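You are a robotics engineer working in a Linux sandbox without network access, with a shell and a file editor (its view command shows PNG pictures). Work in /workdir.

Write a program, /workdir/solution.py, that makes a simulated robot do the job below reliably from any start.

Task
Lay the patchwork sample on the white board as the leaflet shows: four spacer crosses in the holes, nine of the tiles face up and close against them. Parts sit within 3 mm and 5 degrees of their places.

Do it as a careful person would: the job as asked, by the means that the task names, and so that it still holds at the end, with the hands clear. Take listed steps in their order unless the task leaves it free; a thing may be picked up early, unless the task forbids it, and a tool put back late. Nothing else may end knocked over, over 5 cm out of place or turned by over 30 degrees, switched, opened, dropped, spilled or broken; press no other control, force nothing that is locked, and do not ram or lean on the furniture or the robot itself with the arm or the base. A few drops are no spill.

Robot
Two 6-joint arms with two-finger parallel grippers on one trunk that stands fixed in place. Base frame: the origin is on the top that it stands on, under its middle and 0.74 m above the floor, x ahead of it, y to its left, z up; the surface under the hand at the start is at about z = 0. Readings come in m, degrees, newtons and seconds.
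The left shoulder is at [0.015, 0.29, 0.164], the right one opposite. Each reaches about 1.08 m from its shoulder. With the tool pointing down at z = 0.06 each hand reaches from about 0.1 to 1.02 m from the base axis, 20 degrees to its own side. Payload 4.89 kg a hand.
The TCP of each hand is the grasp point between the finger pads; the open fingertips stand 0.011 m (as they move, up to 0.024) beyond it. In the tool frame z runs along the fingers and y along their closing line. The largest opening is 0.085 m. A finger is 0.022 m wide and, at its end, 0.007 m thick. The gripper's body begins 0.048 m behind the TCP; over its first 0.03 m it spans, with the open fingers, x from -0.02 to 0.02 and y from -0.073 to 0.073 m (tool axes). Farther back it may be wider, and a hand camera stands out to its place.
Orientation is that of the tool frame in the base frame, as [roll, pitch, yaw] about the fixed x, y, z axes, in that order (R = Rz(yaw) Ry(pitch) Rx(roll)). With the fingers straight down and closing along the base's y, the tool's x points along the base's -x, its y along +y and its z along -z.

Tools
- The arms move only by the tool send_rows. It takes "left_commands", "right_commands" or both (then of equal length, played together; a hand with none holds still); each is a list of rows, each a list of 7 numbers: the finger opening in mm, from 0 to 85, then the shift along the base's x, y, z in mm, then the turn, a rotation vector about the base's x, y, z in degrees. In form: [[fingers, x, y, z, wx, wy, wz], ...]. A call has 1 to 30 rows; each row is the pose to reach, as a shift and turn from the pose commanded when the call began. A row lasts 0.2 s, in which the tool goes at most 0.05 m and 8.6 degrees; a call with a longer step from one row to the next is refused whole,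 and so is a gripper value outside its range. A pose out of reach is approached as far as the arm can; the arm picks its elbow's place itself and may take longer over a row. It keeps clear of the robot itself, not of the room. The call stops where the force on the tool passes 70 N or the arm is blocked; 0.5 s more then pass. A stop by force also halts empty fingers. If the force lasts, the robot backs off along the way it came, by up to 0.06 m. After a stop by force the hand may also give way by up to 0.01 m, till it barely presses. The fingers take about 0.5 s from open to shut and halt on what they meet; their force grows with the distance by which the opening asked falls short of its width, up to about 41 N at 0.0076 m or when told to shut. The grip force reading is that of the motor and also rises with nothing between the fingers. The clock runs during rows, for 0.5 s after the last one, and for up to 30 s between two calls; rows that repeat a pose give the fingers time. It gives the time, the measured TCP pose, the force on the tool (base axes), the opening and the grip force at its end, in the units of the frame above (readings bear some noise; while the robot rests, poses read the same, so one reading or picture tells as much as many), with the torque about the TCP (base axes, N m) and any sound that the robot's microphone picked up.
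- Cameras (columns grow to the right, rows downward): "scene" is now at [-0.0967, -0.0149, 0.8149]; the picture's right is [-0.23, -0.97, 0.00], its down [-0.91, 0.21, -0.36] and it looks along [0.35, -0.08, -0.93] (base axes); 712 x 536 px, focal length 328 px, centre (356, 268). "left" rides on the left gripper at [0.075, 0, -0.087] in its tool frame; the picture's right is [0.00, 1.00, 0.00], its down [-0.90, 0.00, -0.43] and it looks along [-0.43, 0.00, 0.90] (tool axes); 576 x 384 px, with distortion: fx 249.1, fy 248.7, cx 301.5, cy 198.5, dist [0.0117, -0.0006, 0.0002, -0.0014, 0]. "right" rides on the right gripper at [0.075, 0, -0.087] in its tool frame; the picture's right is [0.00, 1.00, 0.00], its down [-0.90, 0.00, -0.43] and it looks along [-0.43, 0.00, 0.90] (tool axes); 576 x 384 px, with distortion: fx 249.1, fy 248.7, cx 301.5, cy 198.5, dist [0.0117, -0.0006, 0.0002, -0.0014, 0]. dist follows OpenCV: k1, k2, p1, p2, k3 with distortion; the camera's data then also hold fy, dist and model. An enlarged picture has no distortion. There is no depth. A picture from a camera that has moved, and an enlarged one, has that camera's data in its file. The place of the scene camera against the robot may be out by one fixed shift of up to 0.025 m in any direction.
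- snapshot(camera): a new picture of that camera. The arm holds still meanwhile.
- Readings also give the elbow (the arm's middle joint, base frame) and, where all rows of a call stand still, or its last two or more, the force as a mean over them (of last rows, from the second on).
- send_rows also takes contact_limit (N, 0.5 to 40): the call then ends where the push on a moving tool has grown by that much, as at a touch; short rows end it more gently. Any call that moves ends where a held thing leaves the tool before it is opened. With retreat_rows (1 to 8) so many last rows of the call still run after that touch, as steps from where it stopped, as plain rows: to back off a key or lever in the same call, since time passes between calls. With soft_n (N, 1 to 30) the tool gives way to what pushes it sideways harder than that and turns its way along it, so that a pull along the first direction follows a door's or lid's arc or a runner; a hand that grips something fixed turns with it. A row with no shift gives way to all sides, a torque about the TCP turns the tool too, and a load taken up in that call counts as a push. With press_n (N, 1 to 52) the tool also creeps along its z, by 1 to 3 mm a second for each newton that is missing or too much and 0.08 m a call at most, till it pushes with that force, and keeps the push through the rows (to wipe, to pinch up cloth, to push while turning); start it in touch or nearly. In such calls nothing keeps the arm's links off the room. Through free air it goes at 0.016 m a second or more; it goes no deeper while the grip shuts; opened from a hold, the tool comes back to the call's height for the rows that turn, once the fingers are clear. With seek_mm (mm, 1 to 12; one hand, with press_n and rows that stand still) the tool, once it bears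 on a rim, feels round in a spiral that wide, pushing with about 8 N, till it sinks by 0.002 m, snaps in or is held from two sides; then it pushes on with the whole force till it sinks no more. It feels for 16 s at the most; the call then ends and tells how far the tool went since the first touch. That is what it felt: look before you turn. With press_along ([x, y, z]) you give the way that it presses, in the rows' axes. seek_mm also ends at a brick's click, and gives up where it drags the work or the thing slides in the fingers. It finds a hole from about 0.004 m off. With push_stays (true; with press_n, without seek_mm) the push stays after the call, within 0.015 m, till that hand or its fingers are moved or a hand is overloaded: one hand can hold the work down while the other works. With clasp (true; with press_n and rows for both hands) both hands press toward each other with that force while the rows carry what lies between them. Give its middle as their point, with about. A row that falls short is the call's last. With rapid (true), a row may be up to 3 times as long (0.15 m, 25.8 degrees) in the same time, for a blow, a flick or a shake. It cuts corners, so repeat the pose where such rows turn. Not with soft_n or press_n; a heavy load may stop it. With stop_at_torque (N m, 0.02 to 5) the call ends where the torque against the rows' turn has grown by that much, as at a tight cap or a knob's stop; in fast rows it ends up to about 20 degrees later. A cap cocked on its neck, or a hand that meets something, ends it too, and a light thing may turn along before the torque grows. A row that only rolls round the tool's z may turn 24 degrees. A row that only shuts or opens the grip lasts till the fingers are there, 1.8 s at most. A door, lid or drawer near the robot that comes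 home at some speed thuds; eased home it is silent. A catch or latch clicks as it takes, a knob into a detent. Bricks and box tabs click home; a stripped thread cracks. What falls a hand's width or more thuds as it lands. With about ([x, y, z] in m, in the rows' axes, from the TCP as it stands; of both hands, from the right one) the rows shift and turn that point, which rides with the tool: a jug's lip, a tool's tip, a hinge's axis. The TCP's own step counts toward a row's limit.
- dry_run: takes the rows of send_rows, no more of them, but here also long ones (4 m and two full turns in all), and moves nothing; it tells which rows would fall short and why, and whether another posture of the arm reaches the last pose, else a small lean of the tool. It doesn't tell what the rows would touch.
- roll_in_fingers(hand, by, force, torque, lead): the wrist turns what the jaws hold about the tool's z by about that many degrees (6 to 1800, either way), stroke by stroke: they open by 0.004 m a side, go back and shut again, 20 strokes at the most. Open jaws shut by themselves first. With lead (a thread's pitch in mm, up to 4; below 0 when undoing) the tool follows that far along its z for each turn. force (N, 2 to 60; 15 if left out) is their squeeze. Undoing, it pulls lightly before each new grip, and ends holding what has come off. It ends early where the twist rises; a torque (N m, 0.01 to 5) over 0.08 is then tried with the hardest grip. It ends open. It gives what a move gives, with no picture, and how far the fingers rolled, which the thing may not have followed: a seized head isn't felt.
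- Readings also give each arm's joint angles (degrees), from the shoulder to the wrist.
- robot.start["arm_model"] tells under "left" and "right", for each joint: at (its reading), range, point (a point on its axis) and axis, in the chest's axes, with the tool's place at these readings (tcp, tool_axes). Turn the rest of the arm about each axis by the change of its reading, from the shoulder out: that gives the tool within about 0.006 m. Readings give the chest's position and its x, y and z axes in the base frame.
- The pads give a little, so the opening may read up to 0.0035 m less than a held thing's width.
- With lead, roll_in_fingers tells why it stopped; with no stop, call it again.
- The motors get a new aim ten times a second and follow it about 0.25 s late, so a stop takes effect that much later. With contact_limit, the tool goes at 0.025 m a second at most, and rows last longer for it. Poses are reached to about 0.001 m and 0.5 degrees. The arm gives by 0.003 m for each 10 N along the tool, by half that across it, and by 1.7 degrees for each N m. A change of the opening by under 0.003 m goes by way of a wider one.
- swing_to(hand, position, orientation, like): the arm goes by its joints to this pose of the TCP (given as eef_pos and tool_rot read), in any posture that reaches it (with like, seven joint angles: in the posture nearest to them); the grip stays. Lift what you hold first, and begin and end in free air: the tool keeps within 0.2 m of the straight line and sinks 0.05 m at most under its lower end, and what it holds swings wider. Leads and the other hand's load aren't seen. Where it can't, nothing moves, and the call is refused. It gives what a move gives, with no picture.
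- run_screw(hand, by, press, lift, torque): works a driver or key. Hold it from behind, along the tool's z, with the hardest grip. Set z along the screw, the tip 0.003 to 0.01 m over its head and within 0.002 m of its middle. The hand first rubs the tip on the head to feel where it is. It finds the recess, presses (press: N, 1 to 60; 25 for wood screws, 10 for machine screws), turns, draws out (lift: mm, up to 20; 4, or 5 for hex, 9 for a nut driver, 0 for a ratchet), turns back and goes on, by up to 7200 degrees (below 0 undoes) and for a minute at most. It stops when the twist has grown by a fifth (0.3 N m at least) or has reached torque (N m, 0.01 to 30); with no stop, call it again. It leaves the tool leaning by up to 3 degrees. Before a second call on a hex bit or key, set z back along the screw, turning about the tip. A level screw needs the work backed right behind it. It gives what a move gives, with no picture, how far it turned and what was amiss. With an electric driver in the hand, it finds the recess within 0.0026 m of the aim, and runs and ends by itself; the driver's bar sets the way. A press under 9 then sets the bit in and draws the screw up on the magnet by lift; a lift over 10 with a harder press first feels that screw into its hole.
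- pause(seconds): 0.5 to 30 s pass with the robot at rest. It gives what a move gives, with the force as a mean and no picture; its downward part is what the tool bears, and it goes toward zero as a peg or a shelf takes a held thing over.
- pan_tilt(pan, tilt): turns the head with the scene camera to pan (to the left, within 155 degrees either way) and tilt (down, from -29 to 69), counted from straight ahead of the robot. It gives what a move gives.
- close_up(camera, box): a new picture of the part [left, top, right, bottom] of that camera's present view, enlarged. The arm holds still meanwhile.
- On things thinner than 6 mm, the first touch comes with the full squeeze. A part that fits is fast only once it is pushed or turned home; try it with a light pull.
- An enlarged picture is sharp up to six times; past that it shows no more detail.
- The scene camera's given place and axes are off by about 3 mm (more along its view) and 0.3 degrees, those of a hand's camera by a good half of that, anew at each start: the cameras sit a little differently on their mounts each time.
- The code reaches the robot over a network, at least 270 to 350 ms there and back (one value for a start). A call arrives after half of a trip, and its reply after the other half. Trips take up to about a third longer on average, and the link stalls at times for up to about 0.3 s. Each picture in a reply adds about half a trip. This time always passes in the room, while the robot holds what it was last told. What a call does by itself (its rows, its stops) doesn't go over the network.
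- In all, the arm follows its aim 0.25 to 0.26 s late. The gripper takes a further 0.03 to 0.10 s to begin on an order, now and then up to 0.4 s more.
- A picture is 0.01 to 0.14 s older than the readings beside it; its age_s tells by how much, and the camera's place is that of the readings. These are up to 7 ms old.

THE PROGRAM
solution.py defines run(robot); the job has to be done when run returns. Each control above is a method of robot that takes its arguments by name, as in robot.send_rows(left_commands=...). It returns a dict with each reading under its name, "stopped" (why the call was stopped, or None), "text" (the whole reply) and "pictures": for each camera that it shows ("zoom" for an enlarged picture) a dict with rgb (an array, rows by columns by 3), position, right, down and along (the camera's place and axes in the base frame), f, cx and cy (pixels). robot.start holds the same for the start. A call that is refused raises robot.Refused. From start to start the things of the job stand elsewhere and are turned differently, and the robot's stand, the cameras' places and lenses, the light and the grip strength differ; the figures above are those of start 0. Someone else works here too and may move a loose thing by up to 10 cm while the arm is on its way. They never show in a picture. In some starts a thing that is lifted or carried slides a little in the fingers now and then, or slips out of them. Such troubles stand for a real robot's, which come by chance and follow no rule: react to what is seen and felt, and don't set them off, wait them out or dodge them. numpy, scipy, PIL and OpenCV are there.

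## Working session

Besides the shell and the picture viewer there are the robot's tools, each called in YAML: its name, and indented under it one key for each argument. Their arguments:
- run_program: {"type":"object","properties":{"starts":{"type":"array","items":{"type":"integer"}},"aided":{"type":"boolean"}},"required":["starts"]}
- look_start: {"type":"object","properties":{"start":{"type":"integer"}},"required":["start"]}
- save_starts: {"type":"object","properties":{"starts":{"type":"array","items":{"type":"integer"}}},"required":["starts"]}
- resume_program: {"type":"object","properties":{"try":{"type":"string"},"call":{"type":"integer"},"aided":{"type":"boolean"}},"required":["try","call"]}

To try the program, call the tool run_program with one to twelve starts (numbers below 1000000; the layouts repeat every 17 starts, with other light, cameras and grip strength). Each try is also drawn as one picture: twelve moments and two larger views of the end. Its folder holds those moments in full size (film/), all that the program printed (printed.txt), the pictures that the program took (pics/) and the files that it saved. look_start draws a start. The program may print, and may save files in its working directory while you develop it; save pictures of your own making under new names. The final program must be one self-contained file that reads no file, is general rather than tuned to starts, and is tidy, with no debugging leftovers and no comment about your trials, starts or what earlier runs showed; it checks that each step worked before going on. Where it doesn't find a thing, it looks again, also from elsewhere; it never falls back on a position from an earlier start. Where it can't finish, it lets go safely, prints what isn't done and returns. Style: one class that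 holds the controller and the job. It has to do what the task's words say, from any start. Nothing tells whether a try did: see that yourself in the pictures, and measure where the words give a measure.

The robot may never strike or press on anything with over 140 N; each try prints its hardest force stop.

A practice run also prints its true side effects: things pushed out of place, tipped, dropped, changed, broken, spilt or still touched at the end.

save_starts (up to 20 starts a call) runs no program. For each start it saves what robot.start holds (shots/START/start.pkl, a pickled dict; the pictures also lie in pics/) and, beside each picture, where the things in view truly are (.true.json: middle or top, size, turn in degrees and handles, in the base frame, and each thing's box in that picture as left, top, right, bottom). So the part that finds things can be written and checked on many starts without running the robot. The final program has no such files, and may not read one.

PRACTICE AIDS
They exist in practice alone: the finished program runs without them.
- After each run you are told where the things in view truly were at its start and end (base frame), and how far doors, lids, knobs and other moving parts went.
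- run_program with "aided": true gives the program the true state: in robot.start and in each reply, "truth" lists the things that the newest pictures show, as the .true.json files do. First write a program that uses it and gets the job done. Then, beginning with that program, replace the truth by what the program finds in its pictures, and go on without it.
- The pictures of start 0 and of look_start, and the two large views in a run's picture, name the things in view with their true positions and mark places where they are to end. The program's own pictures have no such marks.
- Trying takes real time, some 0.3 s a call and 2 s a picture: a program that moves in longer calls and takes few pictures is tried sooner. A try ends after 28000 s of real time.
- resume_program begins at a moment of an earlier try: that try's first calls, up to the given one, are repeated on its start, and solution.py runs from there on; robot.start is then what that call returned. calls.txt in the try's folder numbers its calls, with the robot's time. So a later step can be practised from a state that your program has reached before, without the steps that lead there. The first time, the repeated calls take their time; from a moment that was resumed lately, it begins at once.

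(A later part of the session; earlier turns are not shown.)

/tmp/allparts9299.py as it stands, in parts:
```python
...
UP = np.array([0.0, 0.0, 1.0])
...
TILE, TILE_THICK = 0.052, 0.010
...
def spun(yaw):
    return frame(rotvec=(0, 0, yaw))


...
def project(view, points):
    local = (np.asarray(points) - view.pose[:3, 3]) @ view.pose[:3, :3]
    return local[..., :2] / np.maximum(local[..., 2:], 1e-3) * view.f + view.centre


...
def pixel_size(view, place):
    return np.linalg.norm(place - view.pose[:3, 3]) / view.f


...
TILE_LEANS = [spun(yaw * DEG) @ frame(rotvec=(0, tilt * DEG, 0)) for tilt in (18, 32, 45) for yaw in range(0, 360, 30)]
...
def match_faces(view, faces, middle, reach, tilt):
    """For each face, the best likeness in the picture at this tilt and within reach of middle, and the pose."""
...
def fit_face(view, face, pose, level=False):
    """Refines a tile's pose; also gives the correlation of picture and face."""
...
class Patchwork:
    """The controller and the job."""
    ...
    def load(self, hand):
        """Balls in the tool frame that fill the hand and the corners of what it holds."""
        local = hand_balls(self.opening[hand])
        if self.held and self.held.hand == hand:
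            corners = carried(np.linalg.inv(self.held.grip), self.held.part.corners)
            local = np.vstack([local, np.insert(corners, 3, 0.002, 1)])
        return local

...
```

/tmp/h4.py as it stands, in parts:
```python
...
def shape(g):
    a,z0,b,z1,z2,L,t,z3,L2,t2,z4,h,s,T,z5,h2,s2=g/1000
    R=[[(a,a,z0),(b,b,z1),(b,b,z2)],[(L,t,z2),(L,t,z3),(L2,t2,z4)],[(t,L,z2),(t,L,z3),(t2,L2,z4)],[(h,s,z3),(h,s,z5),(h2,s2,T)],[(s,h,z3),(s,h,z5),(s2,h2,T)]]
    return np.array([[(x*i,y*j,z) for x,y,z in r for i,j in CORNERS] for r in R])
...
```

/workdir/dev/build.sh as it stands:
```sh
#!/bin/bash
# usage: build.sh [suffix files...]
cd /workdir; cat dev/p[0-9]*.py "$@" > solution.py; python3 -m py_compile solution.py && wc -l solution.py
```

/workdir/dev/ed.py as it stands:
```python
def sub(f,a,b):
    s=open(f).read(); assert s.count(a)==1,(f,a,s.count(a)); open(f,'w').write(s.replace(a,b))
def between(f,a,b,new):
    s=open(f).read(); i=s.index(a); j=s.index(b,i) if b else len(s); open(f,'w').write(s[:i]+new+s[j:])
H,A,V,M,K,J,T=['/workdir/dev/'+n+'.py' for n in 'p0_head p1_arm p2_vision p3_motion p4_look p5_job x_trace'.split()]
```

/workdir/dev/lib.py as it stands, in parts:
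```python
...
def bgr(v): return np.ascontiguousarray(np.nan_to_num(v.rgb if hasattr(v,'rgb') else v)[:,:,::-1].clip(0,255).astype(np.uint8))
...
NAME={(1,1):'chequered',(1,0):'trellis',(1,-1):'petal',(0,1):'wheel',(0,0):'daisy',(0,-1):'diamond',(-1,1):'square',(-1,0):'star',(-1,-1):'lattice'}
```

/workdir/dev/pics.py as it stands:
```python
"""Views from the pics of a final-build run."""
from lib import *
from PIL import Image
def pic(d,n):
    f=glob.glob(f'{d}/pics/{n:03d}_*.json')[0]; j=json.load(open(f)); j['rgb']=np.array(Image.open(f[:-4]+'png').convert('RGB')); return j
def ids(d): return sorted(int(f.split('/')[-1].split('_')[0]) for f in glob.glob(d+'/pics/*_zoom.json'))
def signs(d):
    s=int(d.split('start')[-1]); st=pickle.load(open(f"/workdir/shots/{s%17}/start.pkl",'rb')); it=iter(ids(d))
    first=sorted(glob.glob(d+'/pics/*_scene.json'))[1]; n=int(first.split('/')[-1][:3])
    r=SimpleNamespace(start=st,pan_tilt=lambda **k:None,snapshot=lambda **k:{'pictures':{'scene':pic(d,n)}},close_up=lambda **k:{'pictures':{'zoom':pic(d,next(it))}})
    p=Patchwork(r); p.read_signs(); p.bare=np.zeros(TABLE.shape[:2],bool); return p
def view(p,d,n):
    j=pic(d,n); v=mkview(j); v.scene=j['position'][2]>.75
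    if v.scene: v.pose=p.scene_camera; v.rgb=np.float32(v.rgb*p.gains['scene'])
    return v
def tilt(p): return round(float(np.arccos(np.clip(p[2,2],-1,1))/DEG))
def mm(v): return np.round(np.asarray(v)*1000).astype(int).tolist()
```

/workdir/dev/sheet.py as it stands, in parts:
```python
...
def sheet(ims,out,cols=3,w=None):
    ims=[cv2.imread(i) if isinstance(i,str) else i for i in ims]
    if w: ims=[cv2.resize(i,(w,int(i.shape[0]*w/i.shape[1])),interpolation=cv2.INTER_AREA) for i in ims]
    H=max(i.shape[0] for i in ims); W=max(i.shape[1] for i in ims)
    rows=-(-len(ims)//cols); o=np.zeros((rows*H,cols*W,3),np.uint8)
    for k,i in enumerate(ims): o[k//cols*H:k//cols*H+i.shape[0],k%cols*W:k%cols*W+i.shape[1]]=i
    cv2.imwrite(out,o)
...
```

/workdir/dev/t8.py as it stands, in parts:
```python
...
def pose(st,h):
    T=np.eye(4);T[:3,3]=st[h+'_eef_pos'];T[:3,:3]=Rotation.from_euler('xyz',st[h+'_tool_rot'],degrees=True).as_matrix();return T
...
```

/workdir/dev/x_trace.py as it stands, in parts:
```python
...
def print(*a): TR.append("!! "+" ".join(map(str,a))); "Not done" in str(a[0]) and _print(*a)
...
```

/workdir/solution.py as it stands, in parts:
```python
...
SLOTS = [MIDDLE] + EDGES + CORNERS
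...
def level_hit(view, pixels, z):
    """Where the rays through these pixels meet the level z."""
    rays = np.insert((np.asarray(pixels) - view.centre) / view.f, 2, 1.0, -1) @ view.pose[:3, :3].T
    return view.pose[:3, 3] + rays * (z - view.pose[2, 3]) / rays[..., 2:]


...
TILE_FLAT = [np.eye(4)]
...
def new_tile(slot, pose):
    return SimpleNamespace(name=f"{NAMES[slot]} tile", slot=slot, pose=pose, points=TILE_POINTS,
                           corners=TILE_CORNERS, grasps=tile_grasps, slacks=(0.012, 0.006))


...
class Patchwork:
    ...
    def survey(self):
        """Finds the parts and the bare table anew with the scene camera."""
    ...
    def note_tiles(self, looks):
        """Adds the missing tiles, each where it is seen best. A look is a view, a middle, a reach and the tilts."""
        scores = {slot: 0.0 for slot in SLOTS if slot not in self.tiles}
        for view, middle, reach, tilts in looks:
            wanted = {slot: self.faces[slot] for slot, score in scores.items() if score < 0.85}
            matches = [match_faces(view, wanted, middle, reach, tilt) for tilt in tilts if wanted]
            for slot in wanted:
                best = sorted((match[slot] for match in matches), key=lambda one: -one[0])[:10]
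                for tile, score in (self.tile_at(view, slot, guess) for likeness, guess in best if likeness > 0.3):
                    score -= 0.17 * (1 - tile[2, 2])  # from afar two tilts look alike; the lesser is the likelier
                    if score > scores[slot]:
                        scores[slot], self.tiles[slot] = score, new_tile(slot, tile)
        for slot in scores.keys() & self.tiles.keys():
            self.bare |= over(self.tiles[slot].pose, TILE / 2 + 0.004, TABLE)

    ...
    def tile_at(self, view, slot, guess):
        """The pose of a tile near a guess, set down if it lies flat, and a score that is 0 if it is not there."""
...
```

```bash
cat /tmp/o1.txt /tmp/o2.txt | cut -c1-150
```

```text
019_start90 survey 93 trellis old [230, -188, 10, 0] new [227, -202, 10, 0] inplace False False
runs/019_start90 9 surveys [7.7 8.2] 0 sees
runs/019_start93 2 surveys [ 9.9 12.9] 0 sees
019_start96 survey 74 trellis old [287, -202, 10, 0] new [285, -217, 10, 0] inplace False False
019_start96 survey 74 lattice old [397, 227, 10, 0] new [388, 244, 10, 0] inplace False False
019_start96 survey 83 daisy old [279, 0, 40, 33] new [286, 0, 25, 32] inplace False False
019_start96 survey 103 daisy old [269, -38, 28, 40] new None inplace False False
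runs/019_start96 10 surveys [ 8.9 10. ] 0 sees
019_start99 survey 95 chequered old [31, 229, 10, 0] new [17, 251, 10, 0] inplace False False
019_start99 survey 103 daisy old None new [273, 178, 30, 34] inplace False False
runs/019_start99 10 surveys [14.1 18.4] 0 sees
runs/019_start97 13 surveys [ 8.2 11. ] 0 sees
019_start101 survey 69 daisy old [325, 3, 39, 31] new [330, 3, 30, 30] inplace False False
019_start101 survey 184 daisy old None new [320, 1, 28, 0] inplace False True
runs/019_start101 11 surveys [ 8.7 10.2] 0 sees
019_start85 survey 126 diamond old [375, -55, 32, 28] new [371, -55, 39, 28] inplace False False
runs/019_start85 8 surveys [10.5 13.6] 0 sees
runs/019_start86 7 surveys [6.2 8.3] 0 sees
019_start87 survey 104 petal old None new [100, 17, 10, 0] inplace False False
runs/019_start87 11 surveys [12.7 14.7] 0 sees
runs/019_start88 10 surveys [5.5 7.4] 0 sees
019_start94 survey 85 trellis old [334, -67, 29, 22] new [337, -81, 19, 22] inplace False False
runs/019_start94 12 surveys [11.5 13.8] 0 sees
018_start70 survey 44 petal old None new [100, 17, 10, 0] inplace False False
```

```bash
cd /workdir; cat > /tmp/t.py <<'E'
import sys; sys.path.insert(0,'/workdir/dev')
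from pics import *
cv2.setNumThreads(1)
mk=lambda v:SimpleNamespace(**{**v,'rgb':v['rgb'].astype(np.float32)})
d='runs/019_start96'; L=pickle.load(open(d+'/log.pkl','rb')); J=L['job']; V=L['views'][103:112]; del L
p=Patchwork(SimpleNamespace(start=pickle.load(open(f"/workdir/shots/11/start.pkl",'rb'))))
for k in ('board','signs','faces'): setattr(p,k,J[k])
v=mk(V[0]); s=(0,0); mid=p.board[:3,3]+UP*TILE_THICK
G=sorted((match_faces(v,{s:p.faces[s]},mid,.13,t)[s] for t in TILE_LEANS),key=lambda x:-x[0])
for l,g in G[:14]:
    t,sc=fit_face(v,p.faces[s],g); print(f'{l:.2f}',mm(g[:3,3]),tilt(g),f'-> {sc:.2f}',mm(t[:3,3]),tilt(t))
sheet([bgr(v),bgr(mk(V[7]))],'view/a.png',2,600)
E
OMP_NUM_THREADS=1 python3 /tmp/t.py; grep -E "see v11[01] " runs/019_start96/trace.txt
```

```text
0.28 [267, -38, 28] 45 -> 0.31 [266, -38, 31] 43
0.28 [269, -39, 28] 45 -> 0.69 [269, -38, 27] 40
0.27 [269, -38, 28] 32 -> 0.67 [267, -38, 32] 38
0.23 [259, -53, 28] 45 -> 0.20 [259, -54, 28] 49
0.23 [272, -197, 28] 45 -> 0.18 [276, -200, 17] 43
0.23 [271, -39, 28] 32 -> 0.44 [273, -39, 21] 36
0.22 [262, -29, 28] 45 -> 0.18 [263, -28, 26] 49
0.22 [271, -197, 28] 18 -> 0.18 [272, -198, 25] 18
0.22 [272, -198, 28] 18 -> 0.18 [273, -198, 24] 19
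0.22 [271, -197, 28] 32 -> 0.17 [274, -199, 20] 33
0.22 [239, -54, 28] 32 -> 0.14 [239, -53, 29] 34
0.22 [272, -198, 28] 32 -> 0.17 [277, -200, 16] 36
0.21 [256, -58, 28] 32 -> 0.21 [255, -58, 30] 38
0.21 [260, -37, 28] 18 -> 0.20 [260, -37, 29] 14
1158.5 #430 see v110 middle tile [262.6, -38.0, 42.1] tilt 39.4 change [-6.2, 0.4, 14.0] [2.7, -1.4, -0.4]
1170.2 #434 see v111 middle tile [263.0, -37.5, 42.1] tilt 39.4 change [0.5, 0.4, -0.0] [0.1, -0.0, 0.1]
```

View /workdir/view/a.png

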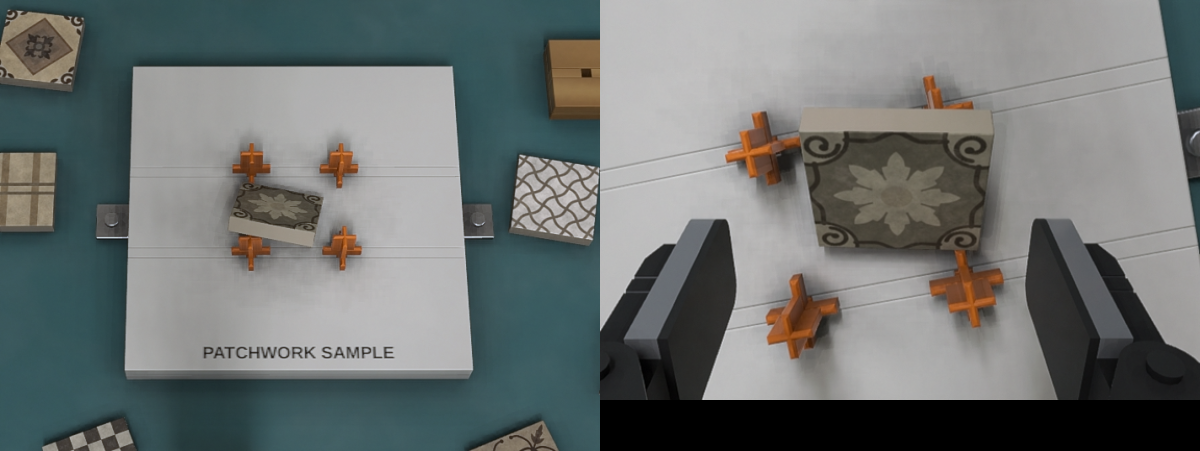

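```bash
cd /workdir/dev; sleep 240; tail -n +16 /tmp/o1.txt; tail -n +11 /tmp/o2.txt; kill -- -$(cat /tmp/bash_jobs.1000/895e3c79d24a/pid) 2>/dev/null; cat > /tmp/e.py <<'E'
from ed import *
sub(K,'''                for tile, score in (self.tile_at(view, slot, guess) for likeness, guess in best if likeness > 0.3):
''','''                for _, guess in best:
                    tile, score = self.tile_at(view, slot, guess)
''')
E
PYTHONPATH=. python3 /tmp/e.py; ./build.sh; cd ..; python3 dev/unused.py; cat > /tmp/t.py <<'E'
import sys; sys.path.insert(0,'/workdir/dev')
from pics import *
d='runs/020_start206'; p=signs(d); p.park=lambda *a:None; I=ids(d); it=iter(I[17:]); p.look=lambda *a:view(p,d,next(it))
t=time.time(); p.survey(); print(time.time()-t,{NAME[s]:mm(x.pose[:3,3]) for s,x in p.tiles.items()},len(p.crosses))
for n in I:
    v=view(p,d,n)
    if 450<n<500 and not v.scene and v.pose[2,3]>.2:
        m=level_hit(v,np.array(v.rgb.shape[1::-1])/2,.01); p.tiles={s:new_tile(s,np.eye(4)) for s in SLOTS if s!=(1,-1)}; t=time.time()
        p.note_tiles([(v,m,.22,TILE_FLAT),(v,m,.15,TILE_LEANS)]); x=p.tiles.get((1,-1)); print(n,x and (mm(x.pose[:3,3]),tilt(x.pose)),f'{time.time()-t:.0f}s')
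E
OMP_NUM_THREADS=1 python3 /tmp/t.py; sed -n '/def note_tiles/,/def note_crosses/p' solution.py
```

```text
runs/018_start80 4 surveys [6.3 8. ] 0 sees
runs/018_start81 1 surveys [6.3 6.8] 0 sees
018_start82 survey 62 chequered old [31, 229, 10, 0] new [17, 251, 10, 0] inplace False False
runs/018_start82 3 surveys [5.7 8.5] 0 sees
runs/018_start83 5 surveys [ 8.8 17.9] 0 sees
1555 solution.py
unused def __init__
['__init__', 'leg', 'doubt', 'fit']
34.01635694503784 {'trellis': [260, -154, 10], 'diamond': [357, 208, 10], 'daisy': [304, 326, 10], 'star': [341, 433, 10], 'lattice': [381, 306, 10], 'wheel': [121, -197, 10], 'chequered': [4, 116, 10], 'petal': [86, 16, 10], 'square': [212, -236, 10]} 4
452 ([92, 18, 4], 0) 1s
456 None 15s
459 None 16s
463 ([210, 335, 10], 0) 16s
468 ([98, 18, 10], 0) 1s
471 None 16s
476 ([101, 16, 10], 0) 16s
480 None 16s
483 None 16s
487 None 16s
492 ([101, 16, 10], 0) 1s
495 None 16s
    def note_tiles(self, looks):
        """Adds the missing tiles, each where it is seen best. A look is a view, a middle, a reach and the tilts."""
        scores = {slot: 0.0 for slot in SLOTS if slot not in self.tiles}
        for view, middle, reach, tilts in looks:
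            wanted = {slot: self.faces[slot] for slot, score in scores.items() if score < 0.85}
            matches = [match_faces(view, wanted, middle, reach, tilt) for tilt in tilts if wanted]
            for slot in wanted:
                best = sorted((match[slot] for match in matches), key=lambda one: -one[0])[:10]
                for _, guess in best:
                    tile, score = self.tile_at(view, slot, guess)
                    score -= 0.17 * (1 - tile[2, 2])  # from afar two tilts look alike; the lesser is the likelier
                    if score > scores[slot]:
                        scores[slot], self.tiles[slot] = score, new_tile(slot, tile)
        for slot in scores.keys() & self.tiles.keys():
            self.bare |= over(self.tiles[slot].pose, TILE / 2 + 0.004, TABLE)

    def note_crosses(self, view):
```

```bash
cd /workdir; cat > /tmp/t.py <<'E'
import sys; sys.path.insert(0,'/workdir/dev')
from pics import *
d='runs/020_start206'; p=signs(d); s=(1,-1); v=view(p,d,463); m=level_hit(v,np.array(v.rgb.shape[1::-1])/2,.01)
l,g=match_faces(v,{s:p.faces[s]},m,.22,np.eye(4))[s]; print(l,mm(g[:3,3]),p.tile_at(v,s,g)[1])
G=sorted((match_faces(v,{s:p.faces[s]},m,.15,t)[s] for t in TILE_LEANS),key=lambda x:-x[0])
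for l,h in G[:10]: t,sc=p.tile_at(v,s,h); print(round(l,2),mm(h[:3,3]),sc,mm(t[:3,3]),tilt(t))
for t in (g,g@spun(np.pi/4)):
    t,sc=fit_face(v,p.faces[s],t); print(sc,mm(t[:3,3]),tilt(t),pixel_size(v,t[:3,3]))
im=bgr(v); cv2.circle(im,tuple(project(v,np.array([.21,.335,.01])).astype(int).tolist()),30,(0,0,255))
sheet([im],'view/a.png',1,600)
E
OMP_NUM_THREADS=1 python3 /tmp/t.py
```

```text
0.17564788460731506 [210, 336, 10] 0.0
0.19 [88, 476, 10] 0.0 [80, 476, 4] 35
0.16 [98, 467, 10] 0.0 [94, 466, 5] 27
0.16 [104, 484, 10] 0.0 [100, 486, 4] 15
0.15 [104, 484, 10] 0.0 [101, 486, 6] 18
0.15 [126, 442, 10] 0.0 [124, 440, 8] 36
0.15 [284, 734, 10] 0.0 [276, 736, 8] 53
0.15 [111, 482, 10] 0.0 [106, 484, 5] 22
0.15 [154, 436, 10] 0.0 [155, 435, 11] 12
0.15 [284, 734, 10] 0.0 [283, 735, 8] 36
0.15 [292, 735, 10] 0.0 [294, 735, 9] 45
0.25172788 [214, 337, 15] 2 0.0010619641229310819
0.105662905 [211, 335, 12] 10 0.0010744901759961124
```

View /workdir/view/a.png

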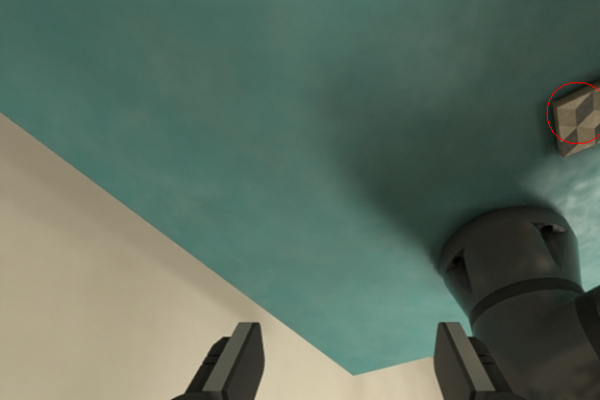

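```bash
cd /workdir; grep -n "note_tiles" -A60 dev/p4_look.py | sed -n 1,200p
```

```text
84:        self.note_tiles([(view, middle, 0.22, TILE_FLAT) for view, middle in zip(views, middles)]
85-                        + [(close, self.board[:3, 3] + UP * TILE_THICK, 0.13, TILE_LEANS)])
86-        # A tile that has fallen on the work hides it, so what was in place is taken to be so still.
87-        if any(slot not in self.tiles or over(self.board, BOARD_HALF, self.tiles[slot].pose[:3, 3])
88-               for slot in SLOTS if slot not in laid and not self.in_place(slot)):
89-            self.tiles.update(laid)
90-            self.crosses = seated
91-        else:
92-            self.crosses = [cross for cross in seated
93-                            if np.mean(sample(close, redness(close.rgb), carried(cross.pose, HANDLE)) > PALE) > 0.9]
94-        for view in views:
95-            self.note_crosses(view)
96-
97-    def search(self, found):
98-        """Looks over the table with the hand cameras until a missing part is found."""
99-        for z, hand, (x, y, yaw, lean) in itertools.product((0.25, 0.18), HANDS, LOOKOUTS):
100-            if found():
101-                return
102-            side = np.sign(self.shoulder[hand][1])
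103-            tool = tool_down((x, side * y, z), side * yaw * DEG, lean * DEG)
104-            if self.room(hand, joints_for(self.shoulder[hand], tool[None]), REST) > 0:
105-                self.make_way(hand)
106-                self.travel(hand, tool)
107-                middle = raised(tool, TILE_THICK)[:3, 3] + spun(side * yaw * DEG)[:3, 0] * z * np.tan(lean * DEG)
108-                view = self.look_round(hand, middle, 0.22)
109:                self.note_tiles([(view, middle, 0.22, TILE_FLAT), (view, middle, 0.15, TILE_LEANS)])
110-                self.note_crosses(view)
111-
112:    def note_tiles(self, looks):
113-        """Adds the missing tiles, each where it is seen best. A look is a view, a middle, a reach and the tilts."""
114-        scores = {slot: 0.0 for slot in SLOTS if slot not in self.tiles}
115-        for view, middle, reach, tilts in looks:
116-            wanted = {slot: self.faces[slot] for slot, score in scores.items() if score < 0.85}
117-            matches = [match_faces(view, wanted, middle, reach, tilt) for tilt in tilts if wanted]
118-            for slot in wanted:
119-                best = sorted((match[slot] for match in matches), key=lambda one: -one[0])[:10]
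120-                for _, guess in best:
121-                    tile, score = self.tile_at(view, slot, guess)
122-                    score -= 0.17 * (1 - tile[2, 2])  # from afar two tilts look alike; the lesser is the likelier
123-                    if score > scores[slot]:
124-                        scores[slot], self.tiles[slot] = score, new_tile(slot, tile)
125-        for slot in scores.keys() & self.tiles.keys():
126-            self.bare |= over(self.tiles[slot].pose, TILE / 2 + 0.004, TABLE)
127-
128-    def note_crosses(self, view):
129-        """Adds the crosses in a view to the known ones; an outline may hold more than one."""
130-        leaflet = project(view, carried(self.signs[0][0], LEAFLET_PRINT).reshape(-1, 3))
131-        for pixels in orange_outlines(view):
132-            while inside(view, pixels).all() and hull_distance(leaflet, pixels).mean() > 0:
133-                rest = self.off_crosses(view, pixels)
134-                cross, error = self.resting_cross(view, rest) if len(rest) > 50 else (None, np.inf)
135-                if error > 0.0015 or any(apart(cross, known.pose) < 0.012 for known in self.crosses):
136-                    break
137-                self.crosses.append(new_cross(cross))
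138-        self.note_bare(view)
139-
140-    def resting_cross(self, view, pixels, rests=CROSS_RESTS, freedom=(0.01, 0.01, 0, 0, 0, 0.5), guesses=()):
141-        """The cross that best explains an outline and fits what lies under it, and the mean error."""
142-        def doubt(cross):
143-            middle, low = carried(cross, CROSS_MIDDLE), carried(cross, CROSS_POINTS)[:, 2].min()
144-            if not over(self.board, BOARD_HALF, middle):
145-                return 0.0003 * abs(table - (low < 0.004))
146-            level = BOARD_Z + TILE_THICK * any(over(tile.pose, TILE / 2, middle) for tile in self.tiles.values())
147-            seated = any(distance(seat_pose(self.board, corner), cross) < 0.004 for corner in CORNERS)
148-            return 0.0003 * (abs(low - level) > 0.004 and not seated)
149-
150-        round_it = pixels + (pixels - (pixels.min(0) + pixels.max(0)) / 2) * 0.3
151-        columns, rows = np.clip(round_it, 0, np.array(view.rgb.shape[1::-1]) - 1).astype(int).T
152-        table = np.mean(redness(view.rgb[rows, columns]) < GREEN)
153-        return find_cross(view, pixels, rests, freedom, doubt, guesses)
154-
155-    def off_crosses(self, view, pixels, but=None):
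156-        """Those pixels of an outline that do not belong to a known cross."""
157-        for cross in self.crosses:
158-            if cross is not but:
159-                corners = project(view, carried(cross.pose, CROSS_POINTS))
160-                pixels = pixels[hull_distance(corners, pixels) * pixel_size(view, cross.pose[:3, 3]) > 0.003]
161-        return pixels
162-
163-    def note_bare(self, view):
164-        """Marks where a view shows the table. Crosses count as table, since their shapes are known."""
165-        red = redness(cv2.GaussianBlur(view.rgb, (0, 0), 1.0))
166-        orange = smoothed(view, (red > ORANGE).astype(np.float32), self.board[:3, 3], 0.001) > 0.05
167-        free = ((red < GREEN) | orange).astype(np.float32)
168-        for z in (0, TILE_THICK - 0.001):
169-            self.bare |= sample(view, free, TABLE + UP * z) > 0.5
170-
171-    def tile_at(self, view, slot, guess):
172-        """The pose of a tile near a guess, set down if it lies flat, and a score that is 0 if it is not there."""
```

```bash
cd /workdir; cat dev/pics.py; cat dev/build.sh; cat dev/ed.py; ls dev runs
```

```text
"""Views from the pics of a final-build run."""
from lib import *
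from PIL import Image
def pic(d,n):
    f=glob.glob(f'{d}/pics/{n:03d}_*.json')[0]; j=json.load(open(f)); j['rgb']=np.array(Image.open(f[:-4]+'png').convert('RGB')); return j
def ids(d): return sorted(int(f.split('/')[-1].split('_')[0]) for f in glob.glob(d+'/pics/*_zoom.json'))
def signs(d):
    s=int(d.split('start')[-1]); st=pickle.load(open(f"/workdir/shots/{s%17}/start.pkl",'rb')); it=iter(ids(d))
    first=sorted(glob.glob(d+'/pics/*_scene.json'))[1]; n=int(first.split('/')[-1][:3])
    r=SimpleNamespace(start=st,pan_tilt=lambda **k:None,snapshot=lambda **k:{'pictures':{'scene':pic(d,n)}},close_up=lambda **k:{'pictures':{'zoom':pic(d,next(it))}})
    p=Patchwork(r); p.read_signs(); p.bare=np.zeros(TABLE.shape[:2],bool); return p
def view(p,d,n):
    j=pic(d,n); v=mkview(j); v.scene=j['position'][2]>.75
    if v.scene: v.pose=p.scene_camera; v.rgb=np.float32(v.rgb*p.gains['scene'])
    return v
def tilt(p): return round(float(np.arccos(np.clip(p[2,2],-1,1))/DEG))
def mm(v): return np.round(np.asarray(v)*1000).astype(int).tolist()
#!/bin/bash
# usage: build.sh [suffix files...]
cd /workdir; cat dev/p[0-9]*.py "$@" > solution.py; python3 -m py_compile solution.py && wc -l solution.py
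def sub(f,a,b):
    s=open(f).read(); assert s.count(a)==1,(f,a,s.count(a)); open(f,'w').write(s.replace(a,b))
def between(f,a,b,new):
    s=open(f).read(); i=s.index(a); j=s.index(b,i) if b else len(s); open(f,'w').write(s[:i]+new+s[j:])
H,A,V,M,K,J,T=['/workdir/dev/'+n+'.py' for n in 'p0_head p1_arm p2_vision p3_motion p4_look p5_job x_trace'.split()]
dev:
bak014
bak015
bak016
bak017
bak019
bak020
build.sh
ed.py
ends.py
fake.py
hist.py
last.py
lib.py
mc.py
mont.py
off.py
p0_head.py
p1_arm.py
p2_vision.py
p3_motion.py
p4_look.py
p5_job.py
pics.py
plot.py
pv.py
reheld.py
replay.py
resee.py
resee2.py
retile.py
sheet.py
t1.py
t10.py
t11.py
t12.py
t13.py
t2.py
t3.py
t4.py
t5.py
t6.py
t7.py
t8.py
t9.py
unused.py
v.py
x_collect1.py
x_collect2.py
x_drop.py
x_drop2.py
x_exp3.py
x_exp4.py
x_log.py
x_trace.py
xlib.py

runs:
002_start1
003_start1
004_start1
005_start1
006_start1
007_start1
008_start0
008_start3
009_start0
009_start3
010_start1
011_start0
012_start0
012_start3
013_start0
014_start0
014_start1
014_start11
014_start12
014_start14
014_start15
014_start16
014_start2
014_start4
014_start5
014_start8
014_start9
015_start10
015_start13
015_start17
015_start18
015_start19
015_start20
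015_start25
015_start26
015_start29
015_start32
015_start6
015_start7
016_start34
016_start35
016_start36
016_start37
016_start39
016_start42
016_start43
016_start45
016_start46
016_start48
016_start49
016_start50
017_start51
017_start52
017_start54
017_start55
017_start57
017_start58
017_start59
017_start60
017_start61
017_start63
017_start66
017_start67
018_start68
018_start70
018_start71
018_start73
018_start76
018_start77
018_start79
018_start80
018_start81
018_start82
018_start83
018_start84
019_start100
019_start101
019_start85
019_start86
019_start87
019_start88
019_start90
019_start93
019_start94
019_start96
019_start97
019_start99
020_start204
020_start205
020_start206
020_start207
020_start208
020_start209
020_start210
020_start211
020_start212
020_start213
020_start214
020_start215
```

```bash
cd /workdir; cat dev/p0_head.py; sed -n 1,84p dev/p4_look.py; sed -n 171,400p dev/p4_look.py
```

```text
"""Lay the patchwork sample: four spacer crosses, then the middle, edge and corner tiles.

The pattern is read from the card, the parts are found with the scene camera, and
each grasp and placement is measured with the hand cameras, which are calibrated
on the holes of the board. Lengths are in metres, angles in radians.
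"""
import collections
import contextlib
import functools
import itertools
from types import SimpleNamespace

import cv2
import numpy as np
from scipy.optimize import least_squares
from scipy.spatial.transform import Rotation

DEG = np.pi / 180
UP = np.array([0.0, 0.0, 1.0])
SIGNS = np.array(list(itertools.product((-1, 1), repeat=3)))
HANDS = ("left", "right")

# The parts. A tile's frame lies in the middle of its face, a cross's at the tip of its peg.
BOARD_Z, BOARD_HALF = 0.018, 0.105
BRACKET_Z, BRACKET_HALF = 0.005, 0.012
PITCH, HOLE = 0.056, 0.0066
TILE, TILE_THICK = 0.052, 0.010
PEG, ARMS_TOP, CROSS_TOP = 0.009, 0.016, 0.035
CROSS_SECTIONS = np.array([  # of the peg, the arms and the handle: half length, half thickness and height
    [(1.75, 1.75, 0), (2.95, 2.95, 1.1), (2.95, 2.95, 9)],
    [(11.95, 1.55, 9), (11.95, 1.55, 15.75), (10.9, 0.4, 16.75)],
    [(6.9, 1.15, 16), (6.9, 1.15, 33.7), (6.4, 0.45, 34.55)]]) / 1000
CORNERS = [(1, 1), (1, -1), (-1, 1), (-1, -1)]
EDGES = [(1, 0), (0, 1), (0, -1), (-1, 0)]
MIDDLE = (0, 0)
SLOTS = [MIDDLE] + EDGES + CORNERS
NAMES = dict(zip(SLOTS, ("middle", "far", "left", "right", "near", "far left", "far right", "near left", "near right")))

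# The card and the leaflet lean back on their stands: width, length up the slope.
SIGN_LEAN = 30 * DEG
CARD, LEAFLET = (0.225, 0.249), (0.42, 0.30)
CARD_PITCH, CARD_CELL, CARD_MIDDLE = 0.0673, 0.0635, 0.107

# The robot.
UPPER_ARM, FOREARM, WRIST_OFFSET, WRIST_LINK, TOOL_LENGTH = 0.425, 0.392, 0.134, 0.100, 0.242
JOINT_LOW = np.array([-165, -90, 8, -60, 15, -171]) * DEG
JOINT_HIGH = np.array([165, 107, 161.5, 268, 165, 171]) * DEG
FINGER_HALF, WIDE = 0.011, 0.085
CARRY, PUSH_GAP = 0.064, 0.032
# An idle arm rests out of the scene camera's way, or stands upright with its shoulder turned aside.
REST = np.array([55, -22, 52, 30, 90, 0]) * DEG
PARKS = [REST] + [np.array([pan, 0, 20, 20, 90, 0]) * DEG for pan in (100, 140, 0, -50, -90)]
# From where a hand looks at the holes: offset along the board's y and height, then turn and lean in degrees.
HOLE_VIEWS = [(0, 0.11, 0, 0), (0, 0.05, -115, 0), (0.04, 0.11, 0, 0), (0, 0.04, 0, 0),
              (0, 0.05, 115, 0), (-0.04, 0.11, 0, 0), (0, 0.06, 0, -25)]
# From where the left hand looks for a missing part: x, y, yaw and lean in degrees.
LOOKOUTS = [(0.28, 0.02, 180, 25), (0.33, 0.0, 0, 0), (0.33, 0.3, 20, 10), (0.33, 0.48, 150, 25),
            (0.25, 0.22, 215, 25), (0.28, -0.2, 200, 25)]

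# A tool pose, the width between the fingers, a cost, and whether the hold is good enough to set the part by.
Grasp = collections.namedtuple("Grasp", "tool width cost exact")


# ---------------------------------------------------------------- poses

def frame(position=(0, 0, 0), rotvec=(0, 0, 0)):
    pose = np.eye(4)
    pose[:3, :3] = Rotation.from_rotvec(rotvec).as_matrix()
    pose[:3, 3] = position
    return pose


def spun(yaw):
    return frame(rotvec=(0, 0, yaw))


def moved(pose, shift):
    return frame(shift) @ pose


def raised(pose, z):
    """The same pose at height z."""
    return moved(pose, UP * (z - pose[2, 3]))


def carried(pose, points):
    """Points of a frame in the base frame; also for a stack of poses."""
    shift = pose[:3, 3] if pose.ndim == 2 else pose[:, None, :3, 3]
    return np.asarray(points) @ np.swapaxes(pose[..., :3, :3], -1, -2) + shift


def turn_between(start, goal):
    return Rotation.from_matrix(goal[:3, :3] @ start[:3, :3].T).as_rotvec()


def distance(first, second):
    return np.linalg.norm((first - second)[:3, 3])


def blend(start, goal, share):
    pose = frame(rotvec=turn_between(start, goal) * share) @ start
    pose[:3, 3] = (start + (goal - start) * share)[:3, 3]
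    return pose


def heading(pose):
    return np.arctan2(pose[1, 0], pose[0, 0])


def wrapped(value):
    return (value + np.pi) % (2 * np.pi) - np.pi


def quarter_turns(pose):
    return [pose @ spun(quarter * np.pi / 2) for quarter in range(4)]


def angle(first, second):
    return np.linalg.norm(turn_between(first, second))


def nearest(poses, other):
    """The one of these poses that is turned least against the other."""
    return min(poses, key=lambda pose: angle(pose, other))


def over(square, half, points):
    """Whether points lie over a square."""
    return np.abs(carried(np.linalg.inv(square), points)[..., :2]).max(-1) < half


def hole_pose(board, corner):
    return board @ frame((corner[0] * PITCH / 2, corner[1] * PITCH / 2, 0))


def seat_pose(board, corner):
    return moved(hole_pose(board, corner), -UP * PEG)


def slot_pose(board, slot):
    return board @ frame((slot[0] * PITCH, slot[1] * PITCH, TILE_THICK))


def tool_down(position, yaw, lean=0.0):
    """Fingers down and the camera looking along yaw; a positive lean brings the camera lower."""
    return frame(position, (0, 0, yaw)) @ frame(rotvec=(0, -lean, 0)) @ frame(rotvec=(0, np.pi, 0))


def pinch(axes, tips, yaw, lean, width):
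    """The tool pose that puts the middle of the fingertips at a point, at this opening."""
    return axes @ tool_down(tips, yaw, lean) @ frame(-UP * fingertip(width))


def fingertip(gap):
    """How far the fingertips stand beyond the TCP at this opening."""
    return np.interp(gap, [0, 0.012, 0.030, 0.052, 0.060, 0.072, 0.085],
                     [0.0241, 0.0243, 0.0236, 0.0206, 0.0189, 0.0156, 0.011])


    # ------------------------------------------------------------ looking

    def look(self, camera, points):
        """A view of the scene camera or a hand's camera, enlarged to these points."""
        if camera in HANDS:
            self.state.update(self.robot.pause(seconds=0.5))
        pose = self.tool(camera) @ self.mount[camera] if camera in HANDS else self.scene_camera
        lens = self.robot.start["pictures"][camera]
        size = np.array(lens["rgb"].shape[1::-1], float)
        pixels = project(SimpleNamespace(pose=pose, f=lens["f"], centre=(lens["cx"], lens["cy"])), points)
        pixels = np.clip(pixels.reshape(-1, 2), 0, size)
        half = size / 2 * max((np.ptp(pixels, axis=0) / size).max(), 1 / 6)
        middle = np.clip((pixels.min(0) + pixels.max(0)) / 2, half, size - half)
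        box = np.clip(np.r_[middle - half, middle + half], 0, np.tile(size, 2))
        picture = self.robot.close_up(camera=camera, box=box.tolist())["pictures"]["zoom"]
        return SimpleNamespace(rgb=np.float32(picture["rgb"] * self.gains[camera]), pose=pose, f=picture["f"],
                               centre=np.array([picture["cx"], picture["cy"]]) - 0.5)

    def look_round(self, camera, place, half):
        return self.look(camera, place + lattice(half, half, half))

    def read_signs(self):
        """Finds the board, the leaflet and the card, and takes the nine faces from the card."""
        self.robot.pan_tilt(pan=next(self.head_pans), tilt=69)
        self.scene_camera = camera_pose(self.robot.snapshot(camera="scene")["pictures"]["scene"])
        overview = self.look("scene", [(0.1, -0.55, 0), (0.1, 0.55, 0), (0.75, 0, 0.28)])
        board = find_board(overview, (0.33, 0), 0.25)[0]
        view = self.look_round("scene", board[:3, 3], 0.14)
        board, contrast = find_board(view, board[:2, 3], 0.02)
        if contrast < 3:
            raise Trouble("the board is not seen")
        self.balance("scene", view, board)
        self.board = raised(board, BOARD_Z)
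        self.scene_camera = overview.pose = moved(self.scene_camera, UP * (BOARD_Z - board[2, 3]))
        leaflet, contrast = find_sign(overview, LEAFLET_OUTLINE)
        if contrast < 4:
            raise Trouble("the leaflet is not seen")
        card = find_sign(overview, CARD_OUTLINE)[0]
        view = self.look("scene", carried(card @ frame((CARD_MIDDLE, 0, 0)), lattice(0.12, 0.12, 0.12)))
        card, contrast = fit_outline(view, CARD_OUTLINE[1:], card[None], (0.003, 0.0004), [1, 1, 1, 8, 8, 8])
        if contrast < 3:
            raise Trouble("the card is not seen")
        self.signs = [(leaflet, LEAFLET), (card, CARD)]
        for slot in SLOTS:
            cell = card @ frame((CARD_MIDDLE + slot[0] * CARD_PITCH, slot[1] * CARD_PITCH, 0))
            self.faces[slot] = sample(view, view.rgb.mean(2), carried(cell, FACE * CARD_CELL / TILE))

    def calibrate(self):
        """Looks at the holes from several sides to learn the hand cameras' mounts and the board's pose."""
        mounts, board, sightings = self.mount, self.board, []
        for hand in HANDS:
            self.make_way(hand)
            ahead = np.arctan2(*(board[:3, 3] - self.shoulder[hand])[1::-1])
            for aside, height, turn, lean in HOLE_VIEWS:
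                self.travel(hand, tool_down(carried(board, (0, aside, height)), ahead + turn * DEG, lean * DEG))
                reach = 0.040 if height > 0.1 else 0.010
                view = self.look_round(hand, board[:3, 3], PITCH / 2 + HOLE + reach)
                sightings.append((hand, self.tool(hand), view, find_holes(view, board, reach)))
                self.mount, board, error = fit_mounts(mounts, board, sightings)
            self.balance(hand, view, board)
        if error > 0.0005:
            self.mount = mounts
            raise Trouble(f"the hand cameras' views of the holes disagree by {error * 1000:.1f} mm")
        change = board @ np.linalg.inv(self.board)
        self.board, self.scene_camera = board, change @ self.scene_camera
        self.signs = [(change @ pose, size) for pose, size in self.signs]

    def balance(self, camera, view, board):
        """Sets a camera's colours so that the board looks white."""
        white = np.nanmedian(sample(view, view.rgb, carried(board, lattice(0.02, 0.02, 0.002))), (0, 1))
        self.gains[camera] = self.gains[camera] * white.mean() / white

    def survey(self):
        """Finds the parts and the bare table anew with the scene camera."""
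        laid = {slot: tile for slot, tile in self.tiles.items() if self.in_place(slot)}
        seated = [cross for cross in self.crosses if self.hole_of(cross)]
        self.rest()
        self.touched = False
        close = self.look_round("scene", self.board[:3, 3], 0.15)
        middles = np.array(list(itertools.product((0.42, 0.08), (0, -0.39, 0.39), [TILE_THICK])))
        views = [self.look("scene", middle + lattice(0.21, 0.235, 0.005)) for middle in middles]
        self.tiles, self.bare = {}, np.zeros(TABLE.shape[:2], bool)
        self.note_tiles([(view, middle, 0.22, TILE_FLAT) for view, middle in zip(views, middles)]
    def tile_at(self, view, slot, guess):
        """The pose of a tile near a guess, set down if it lies flat, and a score that is 0 if it is not there."""
        guesses = (guess, guess @ spun(np.pi / 4))  # a round pattern looks much the same after an eighth of a turn
        tile, score = max((fit_face(view, self.faces[slot], pose) for pose in guesses), key=lambda fit: fit[1])
        if tile[2, 2] > np.cos(8 * DEG):
            z = TILE_THICK + BOARD_Z * over(self.board, BOARD_HALF, tile[:3, 3])
            close = tile[2, 2] > np.cos(3 * DEG) and abs(tile[2, 3] - z) < 0.001 + 0.012 * distance(tile, view.pose)
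            level = frame(level_hit(view, project(view, tile[:3, 3]), z)) @ spun(heading(tile))
            level, level_score = fit_face(view, self.faces[slot], level, level=True)
            if close or level_score > score:
                tile, score = level, level_score
        return tile, score if score > 0.62 and tile[2, 2] > 0.62 and -0.01 < tile[2, 3] < 0.07 else 0.0

    def cross_at(self, hand, view, part, expected, fit):
        """The best fit to the outline of a cross near this pose, as far as nothing hides it."""
        middle, fits = carried(expected, CROSS_MIDDLE), []
        centre, scale = project(view, middle), pixel_size(view, middle)
        for pixels in orange_outlines(view, PALE) + orange_outlines(view):
            near = np.linalg.norm(pixels - centre, axis=1) * scale < 0.035
            pixels = self.off_crosses(view, pixels[near & inside(view, pixels)], part)
            for box, half in finger_boxes(self.gap(hand)):
                finger = project(view, carried(self.tool(hand), box + SIGNS * (half + 0.0008)))
                pixels = pixels[hull_distance(finger, pixels) > 0]
            large = len(pixels) > 30 and np.ptp(pixels, axis=0).max() * scale > 0.01
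            if large and np.linalg.norm(pixels.mean(0) - centre) * scale < 0.02:
                fits.append(fit(pixels))
        return min(fits, key=lambda found: found[1], default=(None, np.inf))

    def see(self, hand, part):
        """Measures a resting part with the hand's camera, near the place where it was last seen."""
        def fit(pixels):
            level = self.resting_cross(view, pixels, guesses=[part.pose])
            if level[1] < 0.00025:
                return level
            cross, error = self.resting_cross(view, pixels, CROSS_LEANS, (0.01, 0.01, 0.002, 0.3, 0.3, 0.3))
            return (set_down(view, cross), error) if error < 0.6 * level[1] else level

        if part.slot is None:
            view = self.look(hand, carried(part.pose, CROSS_MIDDLE) + SIGNS * 0.026)
            cross, error = self.cross_at(hand, view, part, part.pose, fit)
            found = error < 0.0015 and not (self.hole_of(part) and distance(cross, part.pose) > 0.01)
            poses = quarter_turns(cross) if found else []
        else:
            place, face = part.pose[:3, 3], {part.slot: self.faces[part.slot]}
            view = self.look_round(hand, place, 0.055)
            guess = match_faces(view, face, place, 0.02, moved(part.pose, -place))[part.slot][1]
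            tile, score = self.tile_at(view, part.slot, guess)
            poses = self.alike(part.slot, tile) if score else []
        self.note_bare(view)
        if not poses:
            raise Trouble(f"the {part.name} is not where it was")
        part.pose = nearest(poses, part.pose)

    def see_held(self):
        """Measures how the held part sits in the fingers; gives the tool's pose in the part's frame."""
        def fit(pixels):
            found = fit_cross(view, pixels, expected, tool, (0.0002, 0.001, 0.0002, 0.01, 0.003, 0.03))
            if found[1] < 0.00012:
                return found
            freedom = (0.002, 0.001, 0.002, 0.1, 0.15, 0.1)
            guess = min(slid, key=lambda cross: mean_error(outline_errors(view, pixels, cross)))
            found = min((fit_cross(view, pixels, cross, tool, freedom) for cross in (expected, guess)),
                        key=lambda one: one[1])
            own = pixels[outline_errors(view, pixels, found[0]) < 0.001]
            return fit_cross(view, own, found[0], tool, freedom) if len(own) > 40 else found

        self.check_hold()
        if not self.held.grasp.exact:
            return self.held.grip
        hand, part = self.held.hand, self.held.part
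        tool = self.tool(hand)
        expected, pads = tool @ np.linalg.inv(self.held.grip), tool @ frame(UP * 0.017)
        slid = pads @ SLIDES @ np.linalg.inv(pads) @ expected
        if part.slot is None:
            view = self.look(hand, carried(expected, CROSS_MIDDLE) + SIGNS * 0.018)
            pose, error = self.cross_at(hand, view, part, expected, fit)
            good = error < 0.0004
        else:
            view = self.look(hand, carried(expected, SIGNS * (0.036, 0.036, 0.008)))
            face = self.faces[part.slot]
            pose, score = max((fit_face(view, face, guess) for guess in (expected, likeliest(view, face, slid))),
                              key=lambda one: one[1])
            good = score > 0.55
        if not good:
            raise Trouble(f"the {part.name} does not sit in the fingers as expected")
        return np.linalg.inv(pose) @ self.tool(hand)

    def alike(self, slot, tile):
        """The poses in which a tile looks the same as in this one."""
        face = texture(self.faces[slot], 3)
        return [pose for k, pose in enumerate(quarter_turns(tile)) if np.mean(face * np.rot90(face, k)) > 0.8]
```

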